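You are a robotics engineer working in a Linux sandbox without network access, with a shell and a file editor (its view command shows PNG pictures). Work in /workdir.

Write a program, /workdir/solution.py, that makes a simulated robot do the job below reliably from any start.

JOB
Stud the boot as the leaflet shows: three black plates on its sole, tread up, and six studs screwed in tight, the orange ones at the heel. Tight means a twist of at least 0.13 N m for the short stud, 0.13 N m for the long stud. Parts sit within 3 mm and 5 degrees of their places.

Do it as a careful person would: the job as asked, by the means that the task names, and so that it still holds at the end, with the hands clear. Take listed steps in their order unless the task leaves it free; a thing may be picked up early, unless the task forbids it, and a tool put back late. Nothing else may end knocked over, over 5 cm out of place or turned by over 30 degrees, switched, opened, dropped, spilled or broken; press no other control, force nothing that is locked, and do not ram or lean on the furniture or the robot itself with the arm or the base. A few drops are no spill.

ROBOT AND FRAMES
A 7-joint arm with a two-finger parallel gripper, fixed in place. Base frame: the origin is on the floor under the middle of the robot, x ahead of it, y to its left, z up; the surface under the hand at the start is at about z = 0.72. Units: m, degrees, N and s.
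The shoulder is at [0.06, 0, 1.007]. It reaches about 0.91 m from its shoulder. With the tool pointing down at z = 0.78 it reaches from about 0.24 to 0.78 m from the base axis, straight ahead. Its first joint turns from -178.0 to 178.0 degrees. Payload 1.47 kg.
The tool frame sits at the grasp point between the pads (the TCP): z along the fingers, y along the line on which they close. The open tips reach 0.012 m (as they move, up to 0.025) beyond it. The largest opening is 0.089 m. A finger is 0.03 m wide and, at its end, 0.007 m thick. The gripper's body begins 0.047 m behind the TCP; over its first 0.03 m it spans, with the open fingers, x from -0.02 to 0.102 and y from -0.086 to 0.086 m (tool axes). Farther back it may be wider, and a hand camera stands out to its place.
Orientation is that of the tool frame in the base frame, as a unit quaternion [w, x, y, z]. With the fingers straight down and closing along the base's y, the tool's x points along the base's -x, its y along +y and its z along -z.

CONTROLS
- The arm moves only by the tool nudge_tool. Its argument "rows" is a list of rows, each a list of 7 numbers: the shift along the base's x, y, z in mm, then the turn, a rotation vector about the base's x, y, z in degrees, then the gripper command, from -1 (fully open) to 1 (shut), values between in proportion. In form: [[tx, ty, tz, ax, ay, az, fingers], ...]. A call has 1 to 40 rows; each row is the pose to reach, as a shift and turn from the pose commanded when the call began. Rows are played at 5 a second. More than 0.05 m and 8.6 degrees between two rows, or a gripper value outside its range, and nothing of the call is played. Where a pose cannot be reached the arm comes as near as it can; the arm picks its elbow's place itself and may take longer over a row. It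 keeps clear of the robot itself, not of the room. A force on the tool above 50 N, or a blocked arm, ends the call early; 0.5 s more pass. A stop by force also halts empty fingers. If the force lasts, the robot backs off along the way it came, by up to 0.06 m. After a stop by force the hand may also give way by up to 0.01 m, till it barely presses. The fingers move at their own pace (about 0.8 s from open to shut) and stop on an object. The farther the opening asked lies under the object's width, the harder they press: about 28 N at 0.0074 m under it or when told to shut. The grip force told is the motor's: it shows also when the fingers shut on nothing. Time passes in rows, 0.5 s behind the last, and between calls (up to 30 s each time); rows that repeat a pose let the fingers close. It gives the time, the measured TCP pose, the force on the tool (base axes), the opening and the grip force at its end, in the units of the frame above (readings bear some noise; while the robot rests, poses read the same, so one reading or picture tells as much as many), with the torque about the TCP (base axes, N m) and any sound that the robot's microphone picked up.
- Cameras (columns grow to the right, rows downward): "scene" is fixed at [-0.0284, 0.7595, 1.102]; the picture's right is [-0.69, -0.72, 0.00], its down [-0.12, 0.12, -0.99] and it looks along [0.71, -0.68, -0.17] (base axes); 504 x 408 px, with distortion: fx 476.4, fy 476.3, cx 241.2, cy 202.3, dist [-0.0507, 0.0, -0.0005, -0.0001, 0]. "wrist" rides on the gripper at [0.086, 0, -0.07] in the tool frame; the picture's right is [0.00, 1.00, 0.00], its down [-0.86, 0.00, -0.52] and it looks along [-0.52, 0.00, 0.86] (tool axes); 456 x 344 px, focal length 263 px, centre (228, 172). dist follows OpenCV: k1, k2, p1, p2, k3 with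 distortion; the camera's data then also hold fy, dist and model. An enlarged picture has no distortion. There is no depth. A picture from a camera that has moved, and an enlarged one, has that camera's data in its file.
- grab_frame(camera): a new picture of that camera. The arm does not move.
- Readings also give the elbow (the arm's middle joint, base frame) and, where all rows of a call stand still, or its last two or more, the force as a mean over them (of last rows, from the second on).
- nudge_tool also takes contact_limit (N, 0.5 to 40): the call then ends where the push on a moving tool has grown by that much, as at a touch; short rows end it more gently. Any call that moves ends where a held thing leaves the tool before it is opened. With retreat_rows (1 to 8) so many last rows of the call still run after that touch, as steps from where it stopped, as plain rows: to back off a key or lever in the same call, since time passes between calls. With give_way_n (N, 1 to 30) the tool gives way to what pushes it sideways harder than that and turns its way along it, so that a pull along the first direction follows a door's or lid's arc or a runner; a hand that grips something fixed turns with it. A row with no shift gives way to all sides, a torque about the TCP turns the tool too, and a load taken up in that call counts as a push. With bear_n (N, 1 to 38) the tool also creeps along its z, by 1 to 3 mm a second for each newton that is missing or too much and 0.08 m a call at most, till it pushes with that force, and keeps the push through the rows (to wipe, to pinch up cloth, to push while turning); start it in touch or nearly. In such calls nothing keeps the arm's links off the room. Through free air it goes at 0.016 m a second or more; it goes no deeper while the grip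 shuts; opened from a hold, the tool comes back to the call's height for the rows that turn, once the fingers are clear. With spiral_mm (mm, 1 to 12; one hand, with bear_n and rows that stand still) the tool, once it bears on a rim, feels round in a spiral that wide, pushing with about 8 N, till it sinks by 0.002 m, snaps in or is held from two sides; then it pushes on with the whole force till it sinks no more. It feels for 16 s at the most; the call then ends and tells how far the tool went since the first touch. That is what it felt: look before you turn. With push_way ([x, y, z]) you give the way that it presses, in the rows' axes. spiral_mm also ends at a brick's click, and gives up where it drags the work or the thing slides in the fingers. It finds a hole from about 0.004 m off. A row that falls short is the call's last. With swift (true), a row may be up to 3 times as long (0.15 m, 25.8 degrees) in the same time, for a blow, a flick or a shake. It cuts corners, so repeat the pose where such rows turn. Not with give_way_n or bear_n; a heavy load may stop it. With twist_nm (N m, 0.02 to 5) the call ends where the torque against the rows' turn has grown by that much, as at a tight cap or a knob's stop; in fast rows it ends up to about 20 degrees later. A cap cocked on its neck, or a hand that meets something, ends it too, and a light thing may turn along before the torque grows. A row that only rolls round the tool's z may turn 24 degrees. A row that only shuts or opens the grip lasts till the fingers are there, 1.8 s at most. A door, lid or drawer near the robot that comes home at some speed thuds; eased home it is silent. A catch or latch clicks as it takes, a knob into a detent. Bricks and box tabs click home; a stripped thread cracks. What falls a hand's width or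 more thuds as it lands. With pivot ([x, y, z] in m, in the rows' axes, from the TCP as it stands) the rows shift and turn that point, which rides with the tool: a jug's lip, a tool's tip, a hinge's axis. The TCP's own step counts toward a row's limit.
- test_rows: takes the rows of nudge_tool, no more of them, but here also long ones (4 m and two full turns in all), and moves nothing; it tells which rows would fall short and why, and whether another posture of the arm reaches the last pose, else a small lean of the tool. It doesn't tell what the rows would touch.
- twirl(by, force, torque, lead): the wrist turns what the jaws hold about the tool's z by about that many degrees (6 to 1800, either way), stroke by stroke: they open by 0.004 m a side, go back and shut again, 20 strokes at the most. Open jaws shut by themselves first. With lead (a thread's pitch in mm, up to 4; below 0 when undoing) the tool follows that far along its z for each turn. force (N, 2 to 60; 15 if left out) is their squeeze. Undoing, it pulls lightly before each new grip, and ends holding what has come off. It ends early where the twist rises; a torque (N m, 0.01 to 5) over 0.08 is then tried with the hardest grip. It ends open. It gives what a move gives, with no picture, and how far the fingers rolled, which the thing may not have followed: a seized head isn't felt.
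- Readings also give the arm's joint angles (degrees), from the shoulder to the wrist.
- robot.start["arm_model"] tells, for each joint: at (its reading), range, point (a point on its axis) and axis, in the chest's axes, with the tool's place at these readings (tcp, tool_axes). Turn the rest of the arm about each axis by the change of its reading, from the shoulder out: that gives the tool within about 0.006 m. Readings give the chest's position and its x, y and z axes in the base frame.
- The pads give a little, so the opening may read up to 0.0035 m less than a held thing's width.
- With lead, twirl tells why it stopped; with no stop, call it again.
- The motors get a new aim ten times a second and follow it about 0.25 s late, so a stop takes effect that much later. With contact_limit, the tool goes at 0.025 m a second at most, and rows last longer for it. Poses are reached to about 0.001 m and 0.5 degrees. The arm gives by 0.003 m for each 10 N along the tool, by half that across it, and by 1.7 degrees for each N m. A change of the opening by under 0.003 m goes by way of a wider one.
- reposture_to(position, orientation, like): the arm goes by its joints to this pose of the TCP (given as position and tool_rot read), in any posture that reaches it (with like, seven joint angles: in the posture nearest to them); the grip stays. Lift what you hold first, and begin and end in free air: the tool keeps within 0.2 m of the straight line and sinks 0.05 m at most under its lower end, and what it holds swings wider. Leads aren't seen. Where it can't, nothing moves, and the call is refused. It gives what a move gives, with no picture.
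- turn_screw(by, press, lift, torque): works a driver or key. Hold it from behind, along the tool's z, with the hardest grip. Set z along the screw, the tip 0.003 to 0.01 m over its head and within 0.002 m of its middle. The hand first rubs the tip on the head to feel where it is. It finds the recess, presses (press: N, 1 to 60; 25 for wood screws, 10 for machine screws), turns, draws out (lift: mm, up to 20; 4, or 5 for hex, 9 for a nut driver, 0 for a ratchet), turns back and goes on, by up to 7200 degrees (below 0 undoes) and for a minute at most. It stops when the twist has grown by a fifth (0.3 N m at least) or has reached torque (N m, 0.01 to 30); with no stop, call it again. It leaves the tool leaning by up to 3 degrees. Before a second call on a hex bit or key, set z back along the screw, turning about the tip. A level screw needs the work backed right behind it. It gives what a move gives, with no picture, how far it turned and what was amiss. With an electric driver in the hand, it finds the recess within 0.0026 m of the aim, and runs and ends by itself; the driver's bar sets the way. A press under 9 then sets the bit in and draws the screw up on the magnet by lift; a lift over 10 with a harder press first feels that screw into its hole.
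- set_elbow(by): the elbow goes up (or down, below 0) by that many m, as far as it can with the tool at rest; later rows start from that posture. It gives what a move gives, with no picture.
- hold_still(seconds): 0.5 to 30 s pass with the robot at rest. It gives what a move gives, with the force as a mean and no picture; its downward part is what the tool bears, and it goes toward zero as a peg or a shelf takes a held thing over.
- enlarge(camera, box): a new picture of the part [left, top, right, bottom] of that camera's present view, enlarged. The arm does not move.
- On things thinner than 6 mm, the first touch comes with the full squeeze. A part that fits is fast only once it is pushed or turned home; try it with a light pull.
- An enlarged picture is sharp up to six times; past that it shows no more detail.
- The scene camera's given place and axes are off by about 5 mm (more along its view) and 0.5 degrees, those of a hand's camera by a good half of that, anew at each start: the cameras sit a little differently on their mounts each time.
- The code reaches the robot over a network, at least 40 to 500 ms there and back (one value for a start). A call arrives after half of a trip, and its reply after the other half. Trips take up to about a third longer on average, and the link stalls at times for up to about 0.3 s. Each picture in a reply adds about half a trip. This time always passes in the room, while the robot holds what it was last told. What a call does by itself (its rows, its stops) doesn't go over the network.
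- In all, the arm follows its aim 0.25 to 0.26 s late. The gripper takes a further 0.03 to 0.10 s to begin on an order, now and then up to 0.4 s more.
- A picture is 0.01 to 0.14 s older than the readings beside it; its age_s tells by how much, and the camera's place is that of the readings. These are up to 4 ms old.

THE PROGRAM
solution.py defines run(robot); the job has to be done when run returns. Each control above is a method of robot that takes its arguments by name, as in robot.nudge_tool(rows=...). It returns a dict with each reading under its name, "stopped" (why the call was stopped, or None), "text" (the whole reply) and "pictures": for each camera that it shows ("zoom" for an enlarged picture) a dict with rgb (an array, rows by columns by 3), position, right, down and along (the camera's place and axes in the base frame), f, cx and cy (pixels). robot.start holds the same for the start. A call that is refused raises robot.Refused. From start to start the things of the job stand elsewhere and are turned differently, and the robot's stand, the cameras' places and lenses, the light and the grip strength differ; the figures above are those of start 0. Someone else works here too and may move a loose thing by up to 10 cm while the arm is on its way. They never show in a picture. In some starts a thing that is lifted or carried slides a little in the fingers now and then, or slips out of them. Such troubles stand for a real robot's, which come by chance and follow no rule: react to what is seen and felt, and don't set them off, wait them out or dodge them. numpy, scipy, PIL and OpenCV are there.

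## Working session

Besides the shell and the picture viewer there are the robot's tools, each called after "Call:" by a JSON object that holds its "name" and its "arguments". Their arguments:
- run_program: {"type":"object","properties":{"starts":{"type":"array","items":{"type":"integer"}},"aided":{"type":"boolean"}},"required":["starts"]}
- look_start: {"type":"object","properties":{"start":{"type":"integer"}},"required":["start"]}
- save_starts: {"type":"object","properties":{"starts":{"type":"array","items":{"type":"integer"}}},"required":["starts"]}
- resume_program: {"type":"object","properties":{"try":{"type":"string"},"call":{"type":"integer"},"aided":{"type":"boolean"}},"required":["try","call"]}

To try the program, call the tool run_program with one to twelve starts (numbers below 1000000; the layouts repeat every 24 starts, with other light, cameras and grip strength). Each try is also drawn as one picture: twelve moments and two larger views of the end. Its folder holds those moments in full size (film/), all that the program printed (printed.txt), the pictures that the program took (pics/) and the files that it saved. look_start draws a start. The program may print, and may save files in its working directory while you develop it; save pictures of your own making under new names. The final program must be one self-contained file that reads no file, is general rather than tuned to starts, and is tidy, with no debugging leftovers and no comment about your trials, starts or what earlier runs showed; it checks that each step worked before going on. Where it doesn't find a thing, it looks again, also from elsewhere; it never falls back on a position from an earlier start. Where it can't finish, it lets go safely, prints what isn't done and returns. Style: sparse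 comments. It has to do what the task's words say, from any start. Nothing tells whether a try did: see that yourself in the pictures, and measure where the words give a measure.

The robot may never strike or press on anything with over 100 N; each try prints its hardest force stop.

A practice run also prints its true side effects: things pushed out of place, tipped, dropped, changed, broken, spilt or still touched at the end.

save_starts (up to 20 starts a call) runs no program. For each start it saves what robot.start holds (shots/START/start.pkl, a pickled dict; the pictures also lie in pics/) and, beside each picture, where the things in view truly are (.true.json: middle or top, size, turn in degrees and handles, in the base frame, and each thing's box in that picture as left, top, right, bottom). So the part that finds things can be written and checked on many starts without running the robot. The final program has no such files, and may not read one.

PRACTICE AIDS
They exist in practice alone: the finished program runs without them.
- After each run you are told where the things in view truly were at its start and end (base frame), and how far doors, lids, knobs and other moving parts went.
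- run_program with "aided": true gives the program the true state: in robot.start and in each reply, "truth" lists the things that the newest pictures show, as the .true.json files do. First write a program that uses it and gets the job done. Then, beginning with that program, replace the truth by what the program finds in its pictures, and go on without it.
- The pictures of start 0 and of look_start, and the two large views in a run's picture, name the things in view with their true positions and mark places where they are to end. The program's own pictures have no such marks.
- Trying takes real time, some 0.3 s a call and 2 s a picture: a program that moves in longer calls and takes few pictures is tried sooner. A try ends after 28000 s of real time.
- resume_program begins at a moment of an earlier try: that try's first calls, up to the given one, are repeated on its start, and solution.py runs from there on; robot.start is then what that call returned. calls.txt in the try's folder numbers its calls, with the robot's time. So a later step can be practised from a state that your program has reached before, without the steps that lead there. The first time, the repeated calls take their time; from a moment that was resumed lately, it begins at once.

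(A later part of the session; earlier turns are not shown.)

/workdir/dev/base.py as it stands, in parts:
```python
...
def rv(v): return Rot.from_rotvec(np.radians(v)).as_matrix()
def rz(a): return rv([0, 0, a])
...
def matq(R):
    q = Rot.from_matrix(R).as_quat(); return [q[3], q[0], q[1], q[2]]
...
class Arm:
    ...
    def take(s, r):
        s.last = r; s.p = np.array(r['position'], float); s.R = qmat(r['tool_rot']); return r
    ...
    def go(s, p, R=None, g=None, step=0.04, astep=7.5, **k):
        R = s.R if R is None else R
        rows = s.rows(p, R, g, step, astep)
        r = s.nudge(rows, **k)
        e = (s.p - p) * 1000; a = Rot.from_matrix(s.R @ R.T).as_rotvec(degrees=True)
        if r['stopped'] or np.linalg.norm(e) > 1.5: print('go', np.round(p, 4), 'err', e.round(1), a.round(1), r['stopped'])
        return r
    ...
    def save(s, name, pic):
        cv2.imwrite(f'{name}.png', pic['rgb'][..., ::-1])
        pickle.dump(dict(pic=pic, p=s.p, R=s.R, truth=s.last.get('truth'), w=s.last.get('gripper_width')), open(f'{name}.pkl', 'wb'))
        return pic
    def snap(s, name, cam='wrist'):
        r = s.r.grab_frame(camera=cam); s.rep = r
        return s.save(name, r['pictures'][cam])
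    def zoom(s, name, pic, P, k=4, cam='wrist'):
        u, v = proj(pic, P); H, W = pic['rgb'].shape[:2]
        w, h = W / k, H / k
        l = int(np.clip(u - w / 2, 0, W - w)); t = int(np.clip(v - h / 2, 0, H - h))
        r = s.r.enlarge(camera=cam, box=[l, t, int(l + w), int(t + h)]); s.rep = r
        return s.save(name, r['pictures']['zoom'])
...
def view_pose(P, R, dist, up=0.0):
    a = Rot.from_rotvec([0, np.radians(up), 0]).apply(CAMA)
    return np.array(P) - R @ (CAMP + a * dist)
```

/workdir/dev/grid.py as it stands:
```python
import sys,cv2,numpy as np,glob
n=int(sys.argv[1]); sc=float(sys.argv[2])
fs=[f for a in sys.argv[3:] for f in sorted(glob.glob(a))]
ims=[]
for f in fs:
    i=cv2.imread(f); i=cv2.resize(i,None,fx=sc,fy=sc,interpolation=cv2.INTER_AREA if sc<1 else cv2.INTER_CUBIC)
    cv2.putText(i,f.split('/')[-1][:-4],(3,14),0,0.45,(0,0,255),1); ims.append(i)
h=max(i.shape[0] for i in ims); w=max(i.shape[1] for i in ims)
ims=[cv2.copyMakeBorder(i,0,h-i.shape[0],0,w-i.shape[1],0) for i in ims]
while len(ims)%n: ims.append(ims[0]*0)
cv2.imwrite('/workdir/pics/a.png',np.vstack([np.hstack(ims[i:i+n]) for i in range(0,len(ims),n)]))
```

View /workdir/pics/a.png

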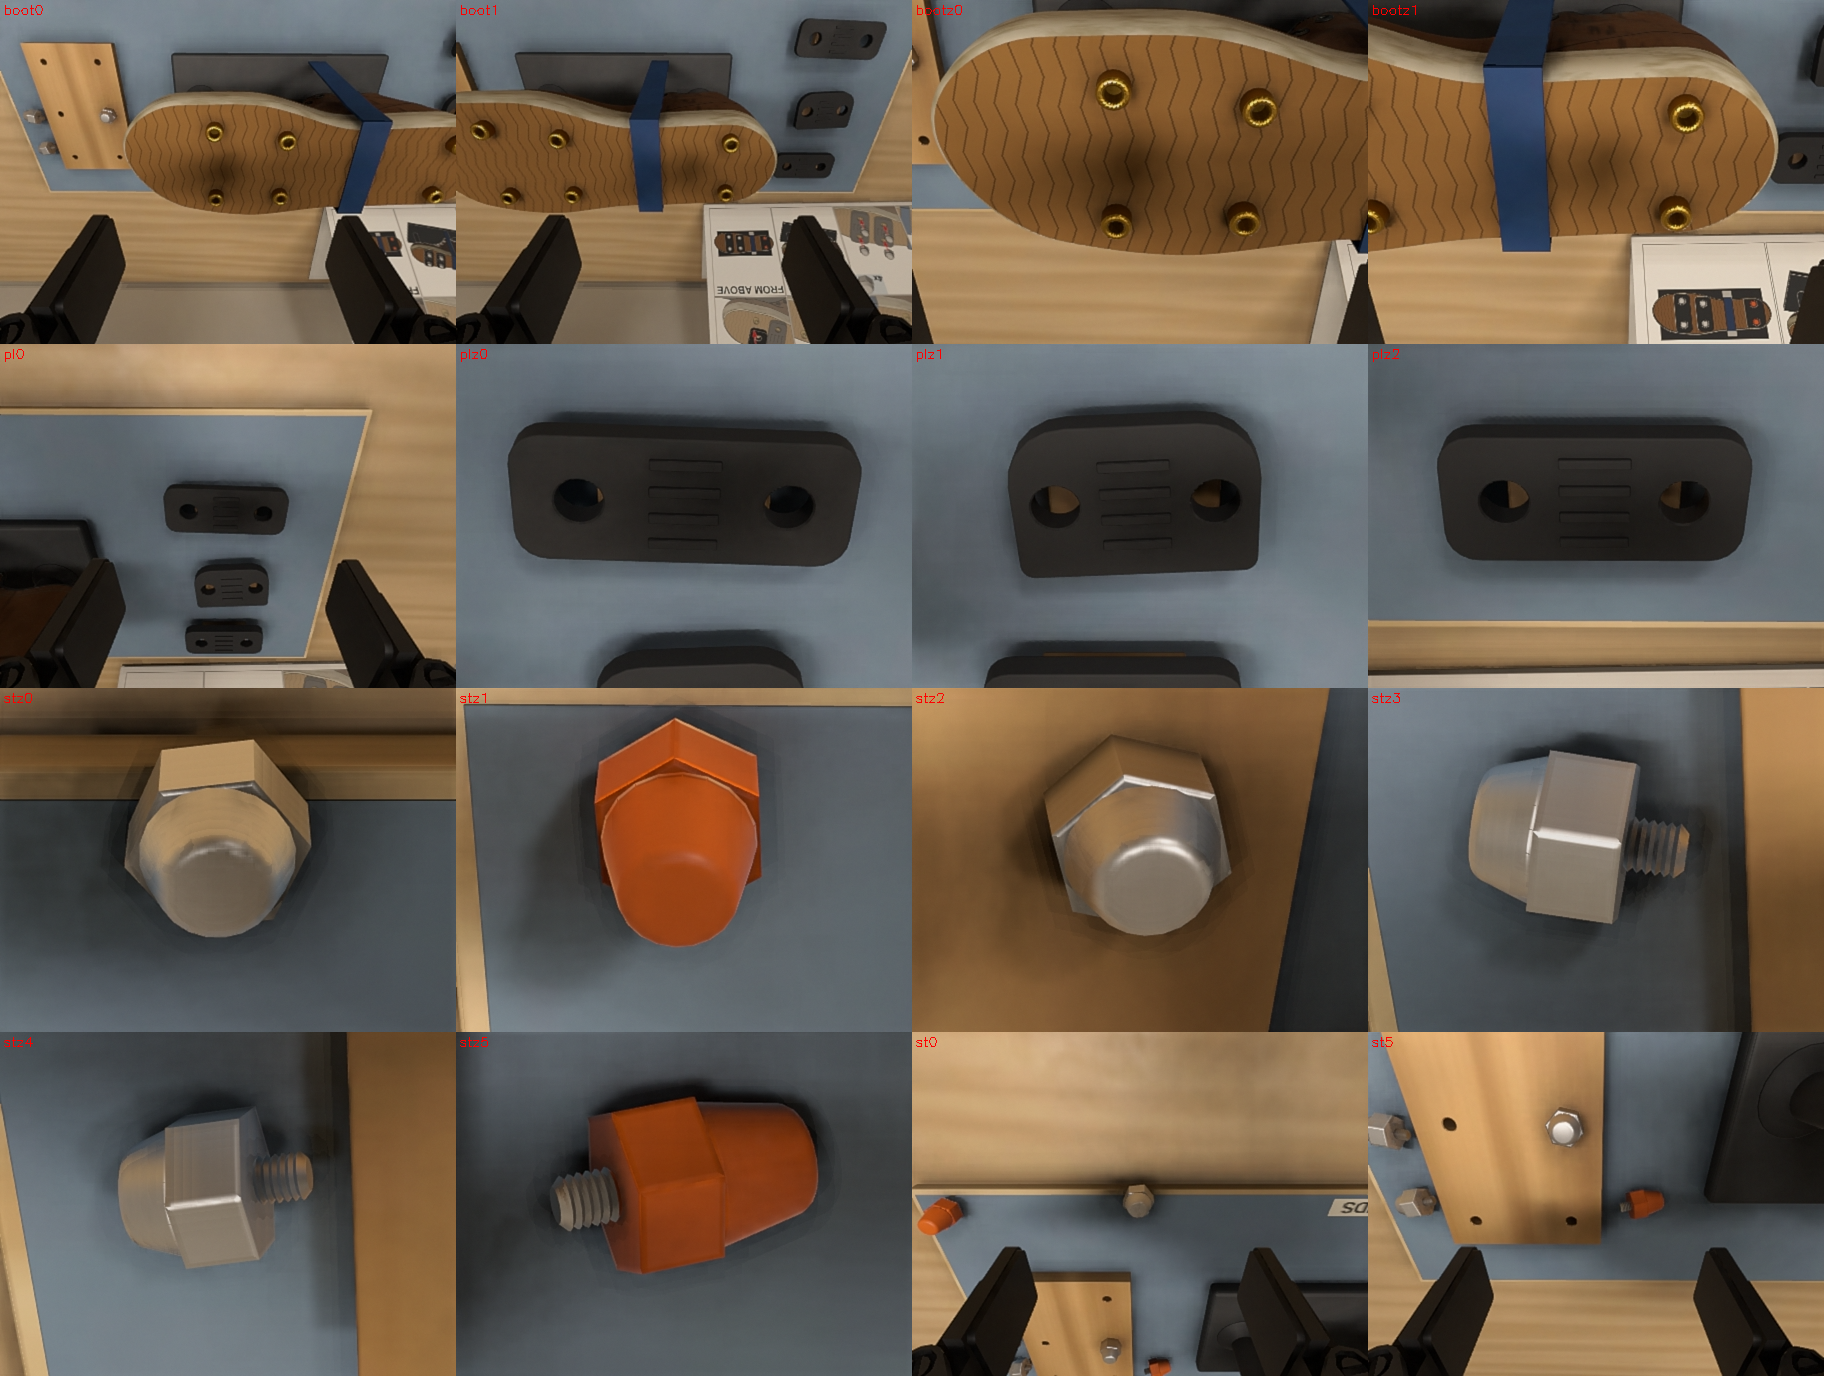

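```bash
cd /workdir; cat > dev/kin.py <<'EOF'
import numpy as np, pickle
from scipy.spatial.transform import Rotation as Rot
np.set_printoptions(precision=4, suppress=True, linewidth=200)
def mk(s):
    d=pickle.load(open(f'/workdir/shots/{s}/start.pkl','rb')); m=d['arm_model']
    def fk(q):
        R=np.eye(3); t=np.zeros(3); pts=[];axs=[]
        for i in range(7):
            a=np.array(m['axis'][i]); a/=np.linalg.norm(a); p=np.array(m['point'][i])
            pts.append(R@p+t); axs.append(R@a)
            Q=Rot.from_rotvec(a*np.radians(q[i]-m['at'][i])).as_matrix()
            t=t+R@(p-Q@p); R=R@Q
        return R@np.array(m['tcp'])+t+d['chest position'], R@np.array(m['tool_axes']).T, np.array(pts), np.array(axs)
    return fk,d
if __name__=='__main__':
    fk,d=mk(0)
    for x in fk([0]*7): print(x)
    print(fk([0,20,0,100,0,80,0])[:2])
    for s in range(24):
        f,dd=mk(s); print(s,dd['joint angles'],dd['gripper_width'],f([0]*7)[0], dd['pictures']['wrist']['f'],dd['pictures']['wrist']['cx'],dd['pictures']['wrist']['rgb'].mean((0,1)).round())
EOF
python3 dev/kin.py
```

```text
[-0.0409 -0.0001  1.8894]
[[-1.      0.0001  0.0002]
 [-0.0001 -1.      0.    ]
 [ 0.0002  0.      1.    ]]
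[[ 0.06    0.      0.    ]
 [ 0.06    0.      0.    ]
 [ 0.06    0.      0.293 ]
 [ 0.1125  0.      0.293 ]
 [ 0.0349 -0.      0.6356]
 [ 0.0349 -0.      0.6356]
 [-0.041  -0.0001  0.7326]]
[[ 0.      0.      1.    ]
 [-0.      1.      0.    ]
 [ 0.      0.      1.    ]
 [-0.0001  1.      0.    ]
 [ 0.0001 -0.0001  1.    ]
 [-0.0001  1.      0.    ]
 [ 0.0002  0.      1.    ]]
(array([0.5318, 0.    , 0.9024]), array([[ 0.9396,  0.0001, -0.3422],
       [ 0.0002, -1.    ,  0.0001],
       [-0.3422, -0.0001, -0.9396]]))
0 [-81.7, -47.1, 43.1, 115.5, 30.7, 101.0, 137.2] 0.089 [-0.0409 -0.0001  1.8894] 263.4 228.0 [153. 129. 100.]
1 [71.2, -34.9, -34.4, 114.6, -19.0, 95.1, -139.8] 0.0888 [-0.0409  0.0002  1.8894] 263.4 228.0 [193. 166. 133.]
2 [51.3, -1.9, 2.1, 88.8, 0.1, 93.1, -126.7] 0.0884 [-0.0411  0.0002  1.8892] 263.4 228.0 [143. 134. 116.]
3 [49.7, -7.4, 1.0, 93.1, 0.1, 94.3, -129.3] 0.0888 [-0.0409 -0.      1.8892] 263.4 228.0 [169. 149. 115.]
4 [62.0, -41.6, -20.5, 116.8, -13.8, 102.6, -136.7] 0.089 [-0.0412  0.0002  1.8891] 263.4 228.0 [192. 171. 135.]
5 [-84.4, -62.0, 44.0, 117.8, 40.8, 110.0, 136.4] 0.089 [-0.0409 -0.0003  1.8895] 263.4 228.0 [143. 126. 100.]
6 [42.7, -17.5, -1.7, 112.3, -0.5, 85.2, -138.8] 0.089 [-0.0408 -0.      1.8894] 263.4 228.0 [169. 155. 127.]
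7 [-37.3, -8.4, 3.5, 95.3, 0.5, 93.1, 146.1] 0.089 [-0.041   0.      1.8893] 263.4 228.0 [171. 149. 116.]
8 [72.1, -38.6, -37.7, 116.9, -22.5, 95.0, -141.1] 0.0888 [-0.041  -0.0001  1.8892] 263.4 228.0 [206. 199. 164.]
9 [54.7, 4.5, 0.1, 88.3, 0.0, 87.2, -125.2] 0.0889 [-0.0411 -0.0002  1.8894] 263.4 228.0 [161. 150. 123.]
10 [-26.0, -4.4, 6.0, 85.2, 0.5, 99.1, 160.0] 0.089 [-0.0408  0.0002  1.8893] 263.4 228.0 [171. 154. 122.]
11 [-88.9, -51.7, 40.3, 114.9, 31.9, 106.4, 128.7] 0.0887 [-0.0411  0.      1.8893] 263.4 228.0 [157. 143. 116.]
12 [18.6, 4.2, 15.0, 80.5, -1.1, 95.5, -146.6] 0.0888 [-0.0411 -0.0001  1.8894] 263.4 228.0 [162. 141. 112.]
13 [71.4, -44.7, -41.8, 117.9, -28.3, 97.5, -145.0] 0.0888 [-0.041  -0.0001  1.8891] 263.4 228.0 [168. 145. 115.]
14 [66.5, -41.5, -41.5, 103.2, -27.6, 108.2, -156.3] 0.089 [-0.041  -0.      1.8893] 263.4 228.0 [149. 139. 114.]
15 [69.6, -39.4, -35.1, 113.8, -21.7, 99.4, -142.7] 0.0888 [-0.0412  0.      1.8895] 263.4 228.0 [177. 167. 141.]
16 [-88.6, -47.4, 44.1, 112.4, 31.7, 103.4, 132.7] 0.089 [-0.0409  0.0001  1.8893] 263.4 228.0 [164. 143. 110.]
17 [-50.8, -8.5, 24.8, 105.4, 3.6, 82.4, 153.3] 0.0888 [-0.0412  0.      1.8892] 263.4 228.0 [142. 121.  90.]
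18 [100.2, -39.4, -57.4, 102.3, -32.9, 99.7, -136.4] 0.0888 [-0.0409 -0.0001  1.8893] 263.4 228.0 [177. 158. 128.]
19 [40.9, -3.8, 0.1, 102.3, 0.0, 81.5, -139.0] 0.089 [-0.0411 -0.0003  1.8892] 263.4 228.0 [150. 131. 103.]
20 [16.8, 2.8, 14.1, 84.9, -0.7, 92.4, -149.2] 0.0889 [-0.0412 -0.0001  1.8894] 263.4 228.0 [135. 119.  95.]
21 [71.0, -36.2, -34.8, 120.9, -19.7, 90.1, -138.4] 0.0888 [-0.0412 -0.0001  1.8893] 263.4 228.0 [167. 146. 112.]
22 [-35.6, -4.6, 0.6, 87.0, 0.1, 97.5, 145.0] 0.0889 [-0.0411  0.0002  1.8893] 263.4 228.0 [167. 143. 109.]
23 [-27.6, -19.5, 5.7, 101.2, 1.9, 98.2, 158.1] 0.0888 [-0.0411 -0.0001  1.8893] 263.4 228.0 [163. 150. 123.]
```

```bash
cd /workdir
cat >> dev/base.py <<'EOF'
OUT = np.diag([1., -1, -1])
def pose(yaw, tilt=0, tdir=0):
    """yaw: direction of the tool's x; tilt: fingers point toward azimuth tdir"""
    return rv(tilt * np.array([np.sin(np.radians(tdir)), -np.cos(np.radians(tdir)), 0])) @ rz(yaw) @ OUT
class Kin:
    def __init__(s, start):
        m = start['arm_model']; s.at = np.array(m['at']); s.ax = np.array(m['axis']); s.ax /= np.linalg.norm(s.ax, axis=1)[:, None]
        s.pt = np.array(m['point']) + start['chest position']; s.tcp = np.array(m['tcp']) + start['chest position']
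        s.R0 = np.array(m['tool_axes']).T; s.lim = np.array(m['range'])
    def fk(s, q):
        Q = Rot.from_rotvec(s.ax * np.radians(np.asarray(q) - s.at)[:, None]).as_matrix()
        R = np.eye(3); t = np.zeros(3); P = []; A = []
        for i in range(7):
            P.append(R @ s.pt[i] + t); A.append(R @ s.ax[i])
            t = t + R @ (s.pt[i] - Q[i] @ s.pt[i]); R = R @ Q[i]
        return R @ s.tcp + t, R @ s.R0, np.array(P), np.array(A)
    def ik(s, p, R, q0=None):
        if q0 is None:
            az = np.degrees(np.arctan2(p[1], p[0] - 0.06)); q0 = [az, 10, 0, 80, 0, 80, 0]
            R1 = s.fk(q0)[1]; q0[6] = np.clip(np.degrees(np.arctan2(R[:, 0] @ R1[:, 1], R[:, 0] @ R1[:, 0])), -170, 170)
        q = np.array(q0, float)
        for it in range(80):
            p1, R1, P, A = s.fk(q)
            e = np.r_[p - p1, 0.3 * Rot.from_matrix(R @ R1.T).as_rotvec()]
            if np.abs(e).max() < 3e-4: return q, True
            J = np.vstack([np.cross(A, p1 - P).T, 0.3 * A.T]); J[:, 2] = 0
            dq = np.degrees(J.T @ np.linalg.solve(J @ J.T + 1e-4 * np.eye(6), e))
            q = np.clip(q + dq / max(1, np.abs(dq).max() / 15), s.lim[:, 0], s.lim[:, 1])
        return q, False
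def repost(A, K, p, R):
    q, ok = K.ik(np.array(p), R)
    r = A.take(A.r.reposture_to(position=[float(x) for x in p], orientation=[float(x) for x in matq(R)], like=[float(x) for x in q]))
    print('repost', ok, q.round(), r['joint angles'], r['time_s'])
    return r
EOF
cat > dev/e2.py <<'EOF'
def run(robot):
    A = Arm(robot); K=Kin(robot.start)
    repost(A,K,[0.45,0,1.1],pose(0))
    for az in (0,-35,35):
        for z,tilt in ((0.765,0),(0.765,15),(0.95,0)):
            u=np.array([np.cos(np.radians(az)),np.sin(np.radians(az)),0])
            p0=np.array([0.06,0,z])+u*0.66
            R=pose(az,tilt,az)
            rows=[A.rows(p0+u*0.005*k,R,step=9,astep=999)[0] for k in range(30)]
            t=robot.test_rows(rows=[[float(x) for x in r] for r in rows])
            print(az,z,tilt,t['text'][:400], [k for k in t.keys()])
    B=np.array([0.655,-0.03,0.905])
    i=0
    for yaw,tilt,td,dist in ((0,25,0,0.2),(0,0,0,0.18),(90,0,0,0.18),(150,0,0,0.18),(-90,0,0,0.18),(-150,0,0,0.18),(0,45,0,0.2)):
        R=pose(yaw,tilt,td); P=B+[0,-0.04,0]
        if yaw==-90: A.go(view_pose(P,pose(0),0.2),pose(0))
        A.go(view_pose(P,R,dist,up=-10),R); print(A.last['joint angles'])
        A.take(robot.hold_still(seconds=0.5)); 
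        pic=A.snap(f'b{i}'); A.zoom(f'bz{i}',pic,P,2.2); i+=1
        if yaw in(0,90) and tilt==0:
            pic=A.snap(f'sc{yaw}','scene'); A.zoom(f'scz{yaw}',pic,A.p+[0,0,0.08],2.5,'scene')
    R=pose(0,31,0); P=B+[0,0.1,0]
    A.go(view_pose(P,R,0.2),R);A.take(robot.hold_still(seconds=0.5))
    pic=A.snap(f'b{i}'); A.zoom(f'bz{i}',pic,P,2.2); i+=1
    for j,P in enumerate([[0.58,0.21,0.751],[0.66,0.216,0.751],[0.74,0.208,0.751]]):
        A.go(view_pose(P,R,0.25),R);A.take(robot.hold_still(seconds=0.5))
        pic=A.snap(f'p{j}'); A.zoom(f'pz{j}',pic,P,3.5)
    P=[0.87,0.22,0.83]; R=pose(0,70,0)
    A.go(view_pose(P,R,0.35),R);A.take(robot.hold_still(seconds=0.5)); print(A.last['joint angles'])
    pic=A.snap('leaf')
    R=pose(0,31,0)
    A.go([0.5,0.2,1.05],R); A.go([0.55,-0.27,1.05],R)
    P=[0.667,-0.271,0.743]
    for j,(yaw,tilt) in enumerate(((0,31),(-90,0),(0,55))):
        R=pose(yaw,tilt,0)
        A.go(view_pose(P,R,0.25),R);A.take(robot.hold_still(seconds=0.5)); print(A.last['joint angles'])
        pic=A.snap(f'k{j}'); A.zoom(f'kz{j}',pic,P,1.8)
EOF
cat dev/base.py dev/e2.py > solution.py
```

```text
(no output)
```

Call:
{"name": "run_program", "arguments": {"starts": [0]}}

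```text
start 0: the program ran to its end; ended at 89 s after 76 calls; force stops 0; side effects: none; picture: runs/005_start0/film.png
truly, at the start (base frame, m): toe plate middle [0.58, 0.21, 0.746], turned -2.0 degrees; heel plate middle [0.66, 0.216, 0.746], turned 3.0 degrees; ball plate middle [0.74, 0.208, 0.746], turned 0.0 degrees; short stud middle [0.512, -0.214, 0.742], turned 7.0 degrees; short stud middle [0.667, -0.24, 0.748], turned -73.0 degrees; short stud middle [0.672, -0.339, 0.739], turned 170.0 degrees; short stud middle [0.718, -0.338, 0.739], turned 10.0 degrees; long stud middle [0.522, -0.342, 0.745], turned -147.0 degrees; long stud middle [0.717, -0.195, 0.74], turned 178.0 degrees; boot on its last middle [0.655, -0.03, 0.818], turned -90.0 degrees
truly, at the end (base frame, m): toe plate middle [0.58, 0.21, 0.746], turned -2.0 degrees; heel plate middle [0.66, 0.216, 0.746], turned 3.0 degrees; ball plate middle [0.74, 0.208, 0.746], turned 0.0 degrees; short stud middle [0.512, -0.214, 0.742], turned 7.0 degrees; short stud middle [0.667, -0.24, 0.748], turned -73.0 degrees; short stud middle [0.672, -0.339, 0.739], turned 170.0 degrees; short stud middle [0.718, -0.338, 0.739], turned 10.0 degrees; long stud middle [0.522, -0.342, 0.745], turned -147.0 degrees; long stud middle [0.717, -0.195, 0.74], turned 178.0 degrees; boot on its last middle [0.655, -0.03, 0.818], turned -90.0 degrees; boot stud work board middle [0.655, -0.03, 0.731], turned -90.0 degrees; yellow duster middle [0.585, -0.598, 0.74]; blue duster middle [0.771, -0.605, 0.74]
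ool turned by [-17.0, -25.0, 0.0] degrees about the base axes) ['stopped', 'text', 'would fall short', 'pictures']
-35 0.95 0 would fall short: row 9, 10, 11, 12, 13, 14, 15, 16, 17, 18, 19, 20, 21, 22, 23, 24, 25, 26, 27, 28, 29, 30 (row 9: the arm is stretched; short by 0.003 m and 0.0 degrees; no clear posture reaches the last pose from here) ['stopped', 'text', 'would fall short', 'pictures']
35 0.765 0 would fall short: row 15, 16, 17, 18, 19, 20, 21, 22, 23, 24, 25, 26, 27, 28, 29, 30 (row 15: the arm is stretched; short by 0.006 m and 0.0 degrees; no clear posture reaches the last pose from here) ['stopped', 'text', 'would fall short', 'pictures']
35 0.765 15 would fall short: row 27, 28, 29, 30 (row 27: the arm is stretched; short by 0.005 m and 0.0 degrees; no clear posture reaches the last pose from here; it does with the tool turned by [17.0, -25.0, 0.0] degrees about the base axes) ['stopped', 'text', 'would fall short', 'pictures']
35 0.95 0 would fall short: row 9, 10, 11, 12, 13, 14, 15, 16, 17, 18, 19, 20, 21, 22, 23, 24, 25, 26, 27, 28, 29, 30 (row 9: the arm is stretched; short by 0.004 m and 0.0 degrees; no clear posture reaches the last pose from here) ['stopped', 'text', 'would fall short', 'pictures']
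[-3.9, 8.8, -3.5, 110.1, 5.3, 36.8, -11.0]
go [ 0.6872 -0.07    0.9707] err [ 1.1 -1.2 -0. ] [ 0.3 -0.2 -0.2] None
[-4.0, 33.3, -3.9, 70.5, 2.6, 76.2, -7.6]
[-12.1, 24.9, 10.8, 83.9, -4.8, 71.3, -91.0]
[-21.2, 20.0, 18.9, 91.6, -6.9, 69.5, -150.8]
go [ 0.6722 -0.07    1.0063] err [-0.4 -0.8 -1.6] [ 0.2  0.  -0.1] None
go [ 0.655  -0.1022  0.9707] err [0.2 1.5 1.2] [ 0.1  0.1 -0. ] None
[3.1, 27.5, -17.0, 80.4, 8.1, 73.4, 75.6]
[12.7, 22.1, -26.1, 90.0, 10.1, 70.5, 134.8]
[22.0, -0.6, -25.0, 132.8, 39.7, 3.4, -41.8]
go [0.6176 0.07   1.0007] err [-1.3 -1.   0.6] [0.1 0.1 0. ] None
go [0.5426 0.21   0.8967] err [ 3.5 -0.5  2.9] [ 0.1  0.1 -0.1] None
go [0.6226 0.216  0.8967] err [-1.9  0.9 -0.8] [ 0.1 -0.3  0. ] None
go [0.6864 0.22   0.9975] err [ 2.4 -2.2 -1. ] [ 0.4  0.2 -0.2] None
[84.9, 68.9, -93.9, 117.3, -47.9, -34.0, 110.2]
go [0.5  0.2  1.05] err [-1.3  0.1 -0.8] [ 0.  -0.2  0.4] None
go [ 0.55 -0.27  1.05] err [-1.4  0.5 -1. ] [0. 0. 0.] None
go [ 0.6296 -0.271   0.8887] err [3.  0.5 1.4] [ 0.   0.1 -0.1] None
[-4.9, 55.1, -57.2, 73.5, -103.7, -62.5, 106.9]
go [ 0.667  -0.314   0.8872] err [-23.6  27.6   1.8] [-15.3 -14.8  54.5] None
[-16.9, 73.7, -72.9, 27.7, -103.7, -78.2, 171.0]
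[-26.2, 35.1, -25.0, 122.0, -65.6, -52.5, 36.0]
```

```bash
cd /workdir/runs/005_start0; cut -c1-75 printed.txt | head -8; python3 /workdir/dev/grid.py 4 1 'bz*.png' 'pz*.png' 'kz0.png' 'scz*.png' leaf.png k0.png
```

```text
repost True [ -0. -17.   0. 112.  -0.  84.   0.] [-0.8, -16.9, 0.5, 112.4, 
0 0.765 0 would fall short: row 15, 16, 17, 18, 19, 20, 21, 22, 23, 24, 25,
0 0.765 15 would fall short: row 27, 28, 29, 30 (row 27: the arm is stretch
0 0.95 0 would fall short: row 9, 10, 11, 12, 13, 14, 15, 16, 17, 18, 19, 2
-35 0.765 0 would fall short: row 15, 16, 17, 18, 19, 20, 21, 22, 23, 24, 2
-35 0.765 15 would fall short: row 27, 28, 29, 30 (row 27: the arm is stret
-35 0.95 0 would fall short: row 9, 10, 11, 12, 13, 14, 15, 16, 17, 18, 19,
35 0.765 0 would fall short: row 15, 16, 17, 18, 19, 20, 21, 22, 23, 24, 25
```

View /workdir/pics/a.png

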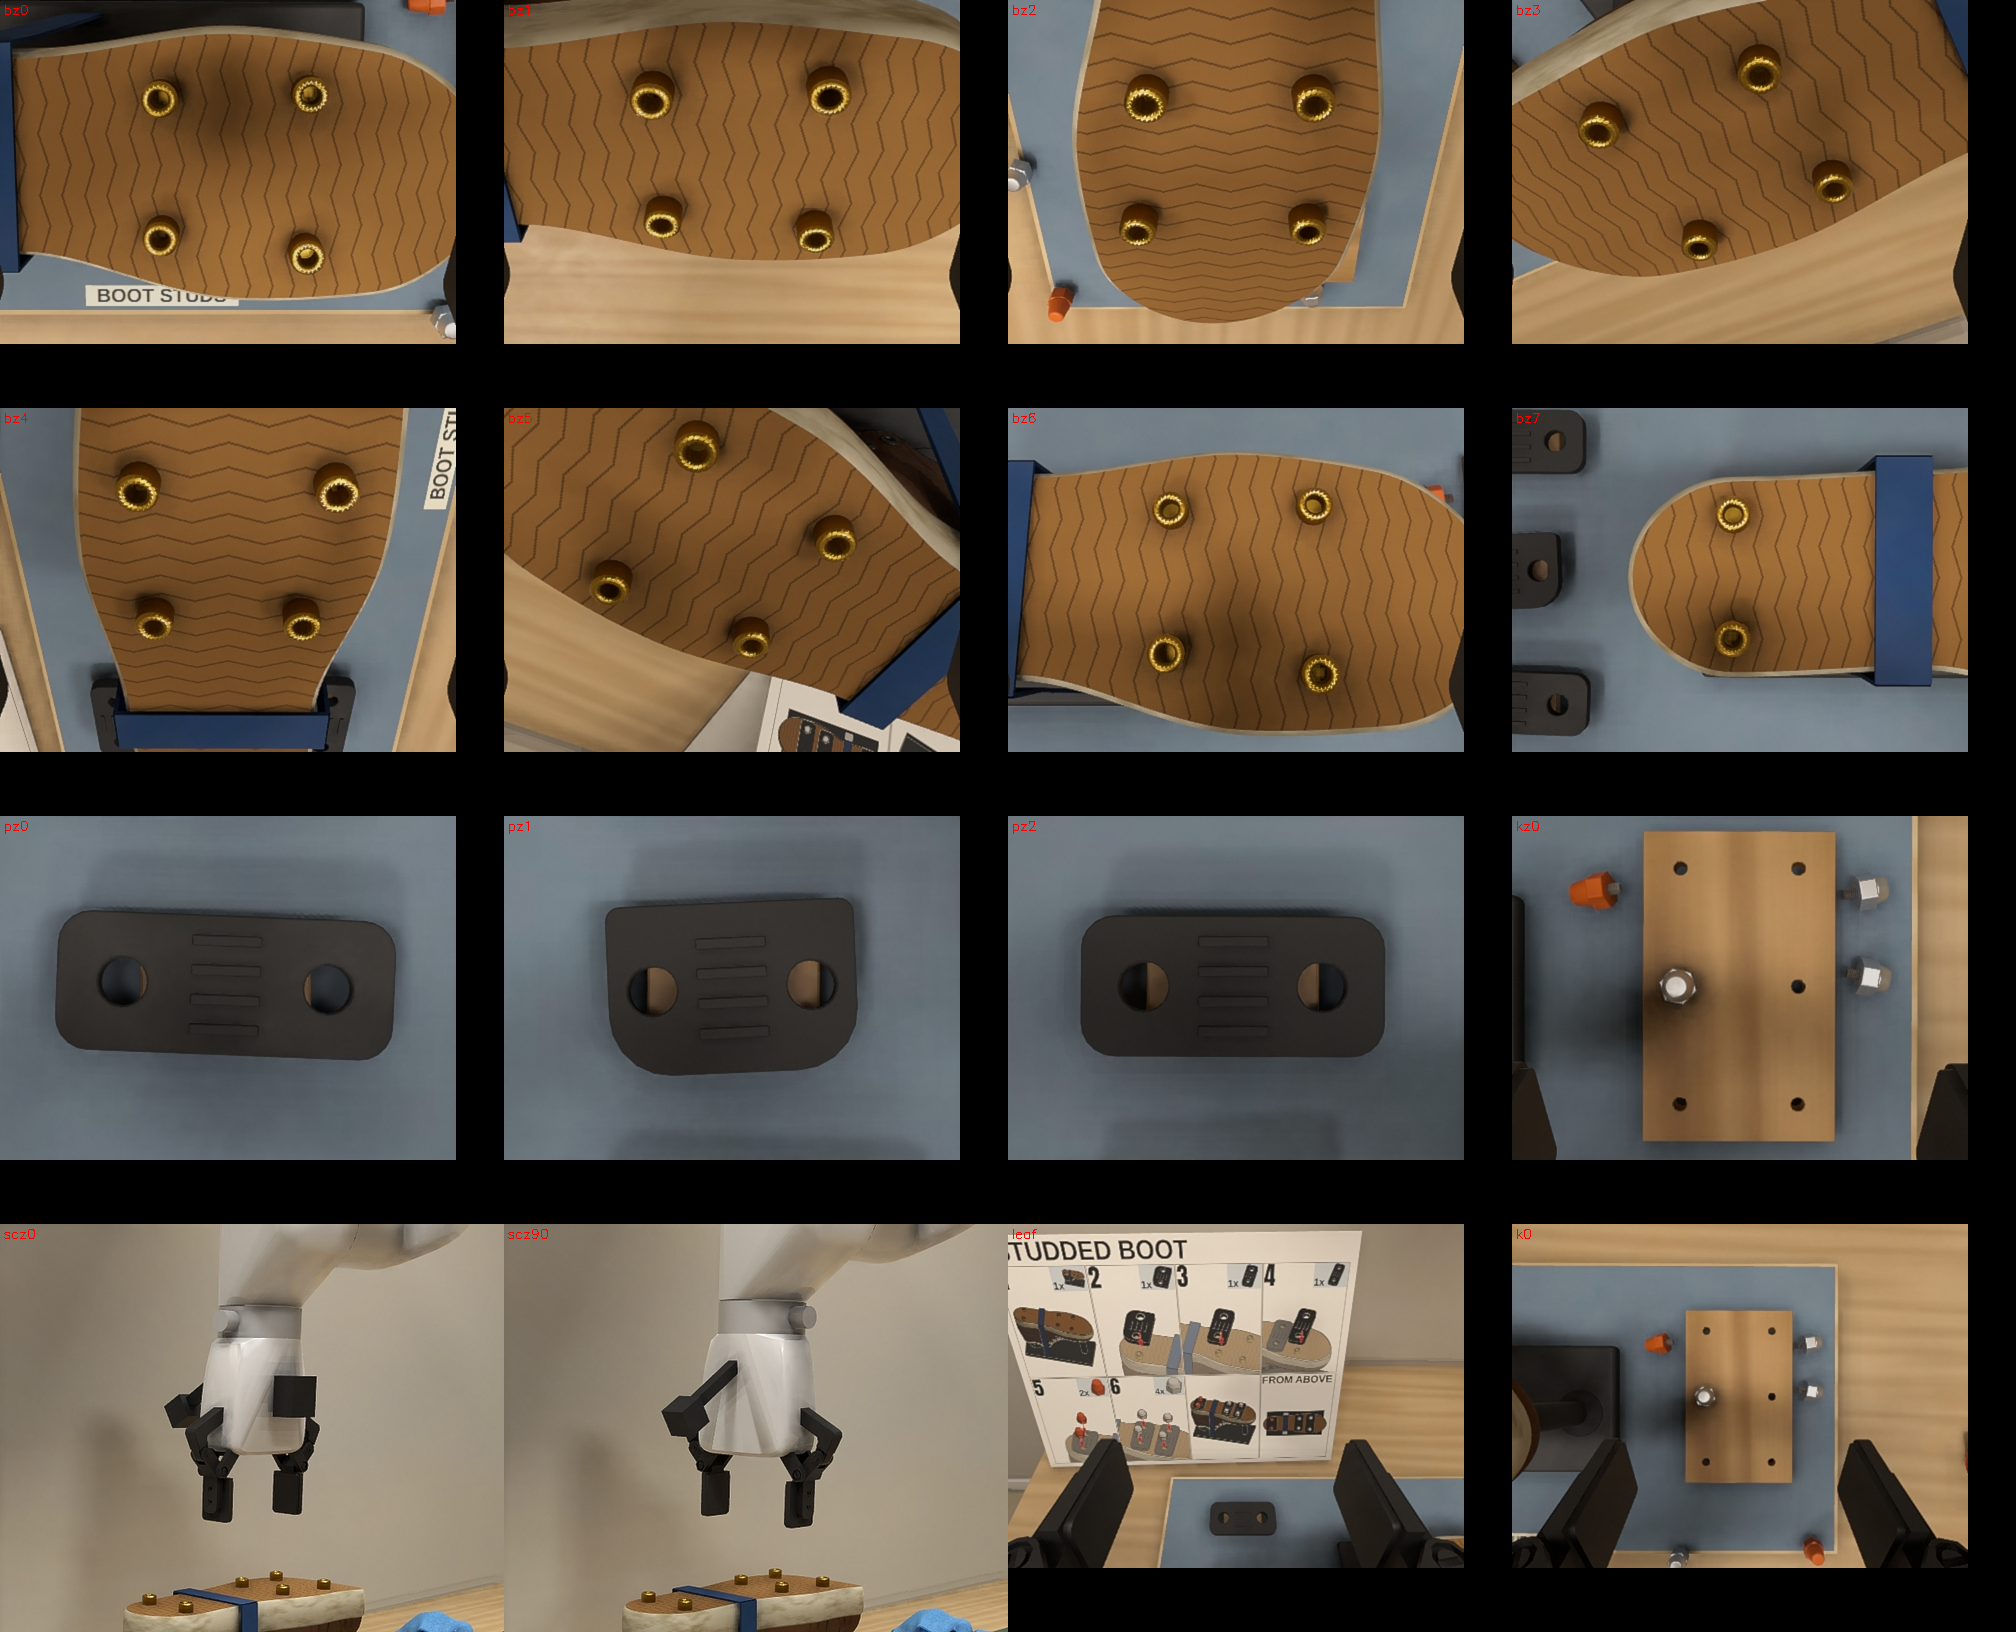

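```bash
cd /workdir
cat > dev/v1.py <<'EOF'
import numpy as np, cv2, pickle, glob
from scipy.spatial.transform import Rotation as Rot
from scipy.optimize import least_squares
np.set_printoptions(precision=4, suppress=True, linewidth=200)
class View:
    def __init__(s,pic,fix=np.zeros(6)):
        s.img=pic['rgb'].astype(np.float32); s.f=pic['f']; s.c=np.array([pic['cx'],pic['cy']])-0.5
        s.o0=np.array(pic['position']); u,_,v=np.linalg.svd(np.stack([pic['right'],pic['down'],pic['along']],1)); s.R0=u@v; s.set(fix)
    def set(s,fix):
        s.o=s.o0+s.R0@fix[:3]; s.R=s.R0@Rot.from_rotvec(fix[3:]).as_matrix()
    def proj(s,P):
        d=(np.asarray(P)-s.o)@s.R; return s.c+s.f*d[...,:2]/d[...,2:]
    def hit(s,uv,z):
        uv=np.asarray(uv,float); d=np.concatenate([(uv-s.c)/s.f,np.ones(uv.shape[:-1]+(1,))],-1)@s.R.T
        return s.o+d*((z-s.o[2])/d[...,2:])
    def rect(s,P,half,res):
        t=np.arange(-half,half+res/2,res); X,Y=np.meshgrid(t,t)
        uv=s.proj(np.stack([X,Y,0*X],-1)+P).astype(np.float32)
        return cv2.remap(s.img,uv[...,0],uv[...,1],cv2.INTER_CUBIC)
def load(f,fix=np.zeros(6)):
    d=pickle.load(open(f,'rb')); v=View(d['pic'],fix); v.tp=d['p']; v.tR=d['R']; v.w=d['w']; v.truth=d.get('truth'); return v
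EOF
cat > /tmp/t.py <<'EOF'
import sys; sys.path.insert(0,'/workdir/dev')
from v1 import *
rows=[]
S=np.array([[0.631,-0.05,0.905],[0.679,-0.05,0.905],[0.627,-0.10,0.905],[0.683,-0.10,0.905]])
for i in range(7):
    v=load(f'/workdir/runs/005_start0/bz{i}.pkl')
    r=[v.rect(P,0.011,0.0001) for P in S]
    y=[np.repeat(np.clip(128+900*((a[...,1]-a[...,2])/(a[...,0]-a[...,2]+10)-0.55),0,255)[...,None],3,2) for a in r]
    rows.append(np.hstack(r+y))
cv2.imwrite('/workdir/pics/a.png',np.clip(np.vstack(rows),0,255).astype(np.uint8)[...,::-1])
EOF
python3 /tmp/t.py
```

```text
(no output)
```

View /workdir/pics/a.png

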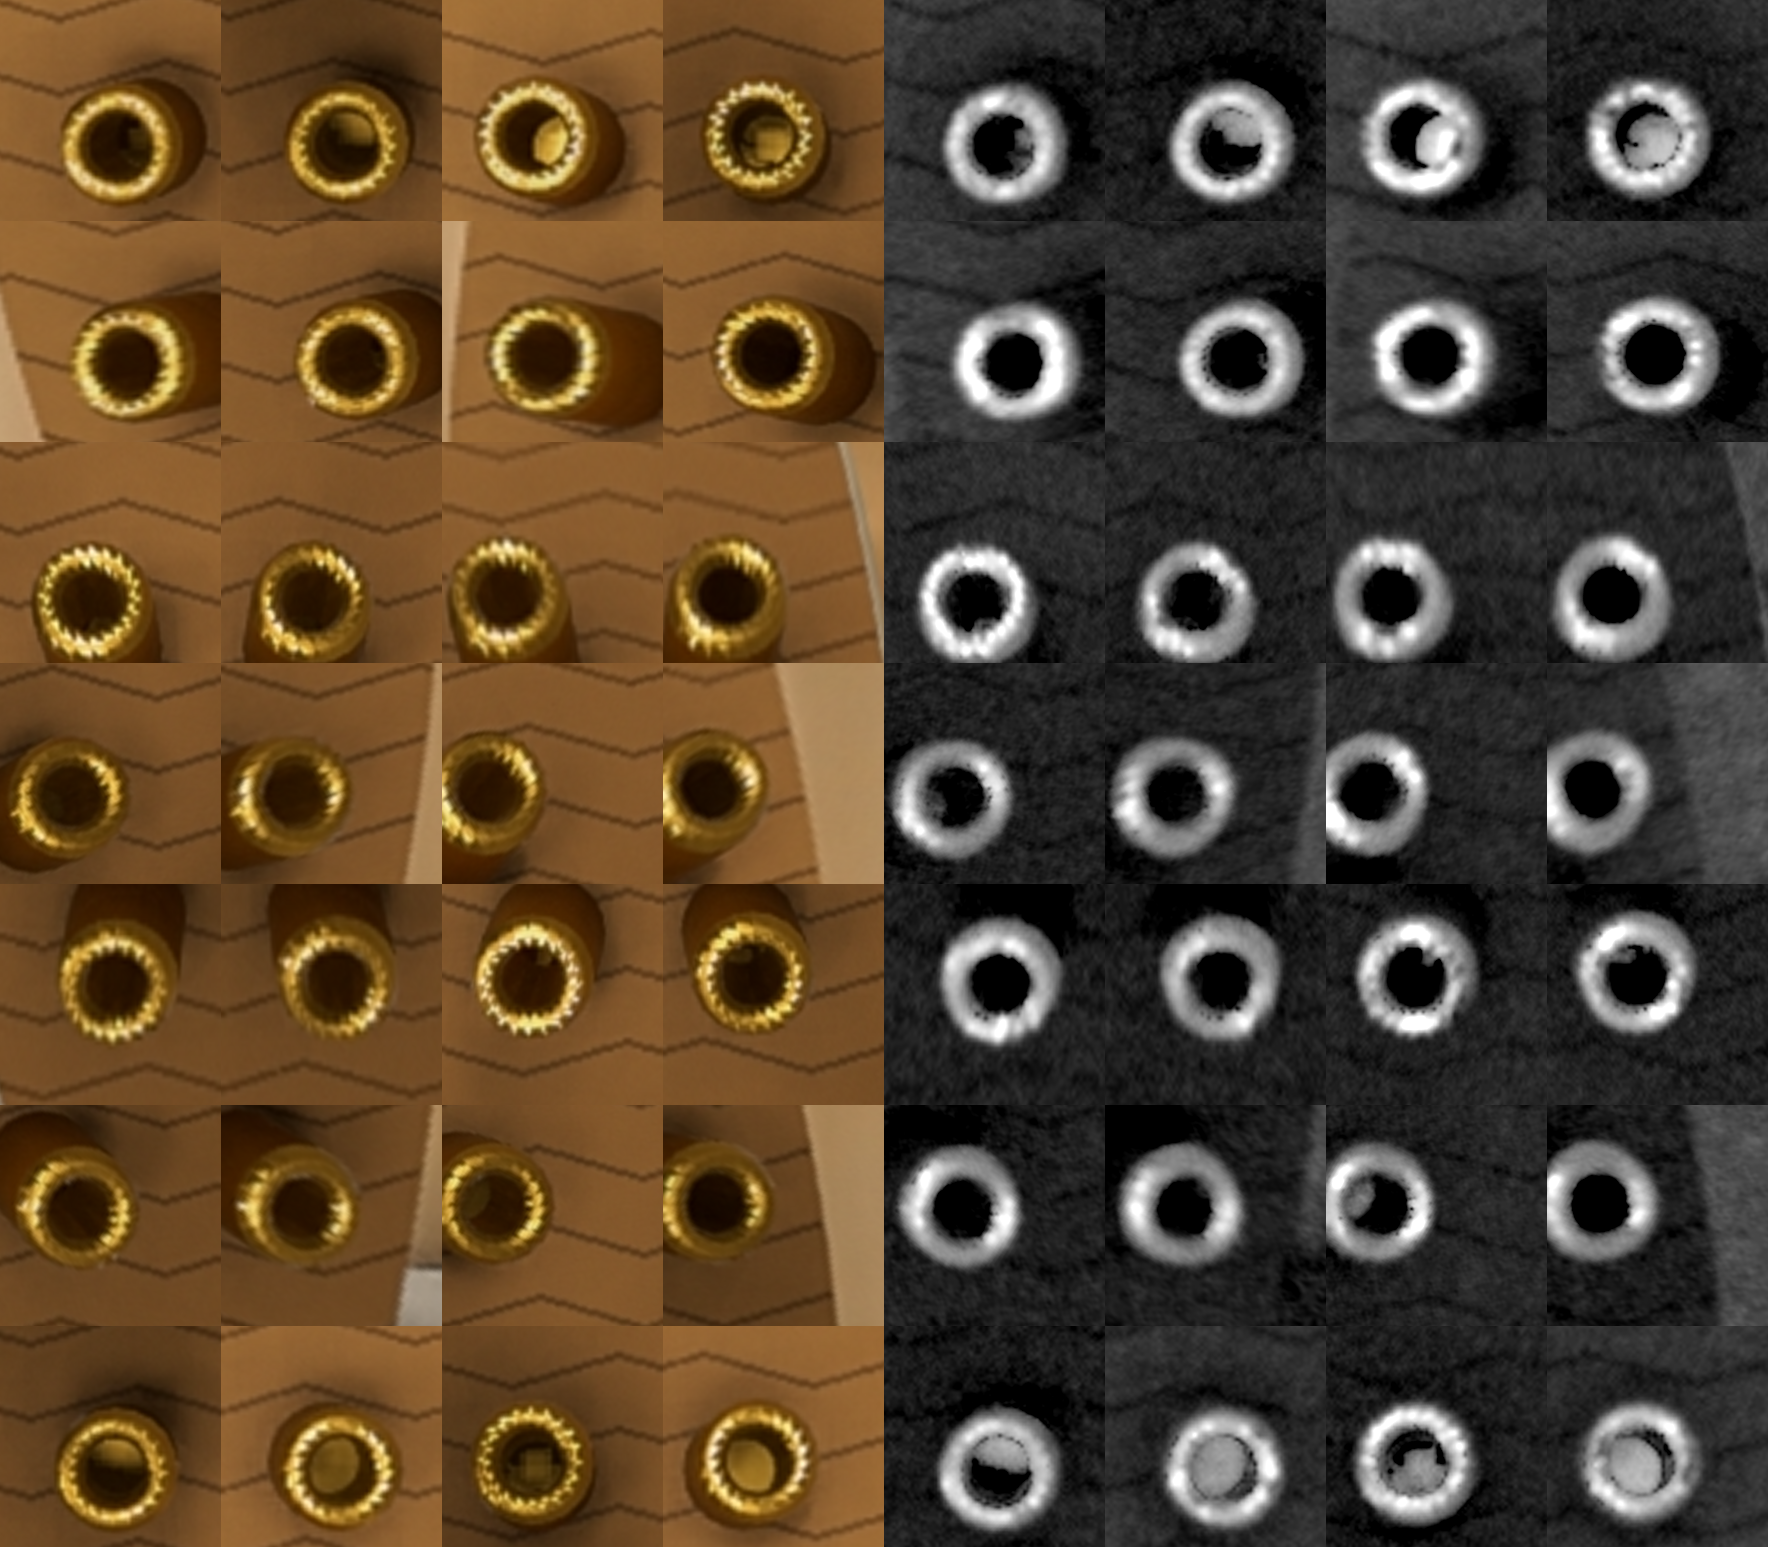

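```bash
cd /workdir; cat >> dev/v1.py <<'EOF'
def ring(v,P,half=0.016,res=0.0002):
    a=v.rect(P,half,res)
    h=(a[...,1]-a[...,2])/(np.abs(a[...,0]-a[...,2])+10)
    m=np.median(h); h=np.clip(h-m,0,0.14)
    t=np.arange(-40,41)*res*1000; r=np.hypot(*np.meshgrid(t,t))
    k=(np.clip((5.8-r)/0.4+.5,0,1)*np.clip((r-3.2)/0.4+.5,0,1)).astype(np.float32)
    c=cv2.matchTemplate(h.astype(np.float32),k,cv2.TM_CCOEFF_NORMED)
    j,i=np.unravel_index(np.argmax(c[1:-1,1:-1]),c[1:-1,1:-1].shape); i+=1;j+=1
    dx=0.5*(c[j,i-1]-c[j,i+1])/(c[j,i-1]-2*c[j,i]+c[j,i+1]); dy=0.5*(c[j-1,i]-c[j+1,i])/(c[j-1,i]-2*c[j,i]+c[j+1,i])
    Q=P+np.array([(i+dx+40)*res-half,(j+dy+40)*res-half,0])
    return v.proj(Q),c[j,i]
EOF
cat > /tmp/t.py <<'EOF'
import sys; sys.path.insert(0,'/workdir/dev')
from v1 import *
S=np.array([[0.631,-0.048,0.905],[0.679,-0.048,0.905],[0.627,-0.098,0.905],[0.683,-0.098,0.905]])
V=[load(f'/workdir/runs/005_start0/bz{i}.pkl') for i in range(7)]
obs=[[ring(v,P) for P in S] for v in V]
print(np.array([[o[1] for o in r] for r in obs]).round(2))
def ba(idx):
    def res(x):
        P=x[6:].reshape(-1,3); out=[]
        for i in idx:
            V[i].set(x[:6]); out.append((V[i].proj(P)-[o[0] for o in obs[i]]).ravel())
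        return np.r_[np.concatenate(out),x[:3]/0.003*0.3,x[3:6]/0.005*0.3]
    r=least_squares(res,np.r_[np.zeros(6),S.ravel()],x_scale=1e-3)
    C=np.linalg.inv(r.jac.T@r.jac); s=r.fun[:-6].std()
    print(idx,'fix',r.x[:3]*1000,np.degrees(r.x[3:6]),'rms',s.round(2),'sd',(np.sqrt(np.diag(C))[:9]*s*1000).round(2)); print((r.x[6:].reshape(-1,3)*1000).round(2).tolist())
    return r
r=ba(range(7)); print(r.fun[:-6].reshape(-1,8).round(2)); np.save('/workdir/dev/fix0.npy',r.x[:6])
V7=load('/workdir/runs/005_start0/bz7.pkl',r.x[:6])
for P in ([0.633,0.075,0.905],[0.677,0.075,0.905]):
    uv,c=ring(V7,np.array([P[0],P[1],r.x[8]])); print(V7.hit(uv,r.x[8])*1000,c)
ba([0,2,4,3]); ba([6,1,2,4,5]); ba([6,3,5]); ba([0,2,4])
EOF
python3 /tmp/t.py
```

```text
[[0.96 0.88 0.84 0.8 ]
 [0.95 0.95 0.96 0.96]
 [0.95 0.95 0.93 0.93]
 [0.95 0.93 0.94 0.9 ]
 [0.94 0.93 0.94 0.95]
 [0.95 0.93 0.93 0.94]
 [0.87 0.81 0.87 0.75]]
range(0, 7) fix [ 0.1081  2.0866 -2.1608] [ 0.2209  0.305  -0.3031] rms 0.37 sd [0.37 0.42 1.91 1.62 1.71 3.38 0.27 0.26 0.13]
[[629.31, -47.6, 904.0], [678.62, -47.49, 903.82], [622.85, -99.42, 903.91], [680.39, -99.26, 903.78]]
[[ 0.05  0.16  0.63  0.16  0.33 -0.3   0.3  -0.18]
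 [-0.15 -0.31 -0.04 -0.36 -0.32 -0.33 -0.43 -0.26]
 [-0.18 -0.17 -0.15 -0.04 -0.37  0.09 -0.23 -0.13]
 [ 0.18 -0.37  0.19 -0.43  0.11 -0.63 -0.01 -0.36]
 [ 0.42  0.2   0.46  0.3   0.47  0.1   0.67  0.13]
 [-0.54  0.61 -0.63  0.54 -0.46  0.76 -0.84  0.63]
 [ 0.56  0.06 -0.31 -0.01  0.3   0.1   0.03 -0.05]]
[632.8771  72.0824 903.9972] 0.86358154
[677.0665  72.3458 903.9972] 0.7219411
[0, 2, 4, 3] fix [ 0.2349  1.7185 -1.0287] [ 0.1417  0.2811 -0.3444] rms 0.15 sd [0.21 0.26 1.05 0.95 1.01 1.86 0.15 0.14 0.12]
[[629.51, -47.74, 903.52], [678.66, -47.55, 903.35], [623.11, -99.36, 903.52], [680.44, -99.16, 903.38]]
[6, 1, 2, 4, 5] fix [ 0.4317  2.1612 -1.9178] [ 0.2228  0.2105 -0.2089] rms 0.37 sd [0.42 0.48 2.24 1.92 1.97 3.61 0.32 0.3  0.14]
[[629.36, -47.55, 904.0], [678.61, -47.57, 903.82], [622.83, -99.3, 903.86], [680.3, -99.26, 903.78]]
[6, 3, 5] fix [ 0.2673  2.1568 -4.207 ] [ 0.2778  0.2656 -0.1851] rms 0.36 sd [0.56 0.82 2.65 3.59 2.53 5.27 0.38 0.37 0.3 ]
[[628.95, -47.33, 904.52], [678.6, -47.4, 904.38], [622.36, -99.6, 904.37], [680.28, -99.49, 904.26]]
[0, 2, 4] fix [ 0.3845  1.5705 -1.1443] [ 0.1064  0.2303 -0.3708] rms 0.15 sd [0.22 0.28 1.07 1.15 1.08 1.96 0.15 0.14 0.12]
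[[629.49, -47.73, 903.51], [678.67, -47.47, 903.3], [623.06, -99.39, 903.44], [680.45, -99.17, 903.32]]
```

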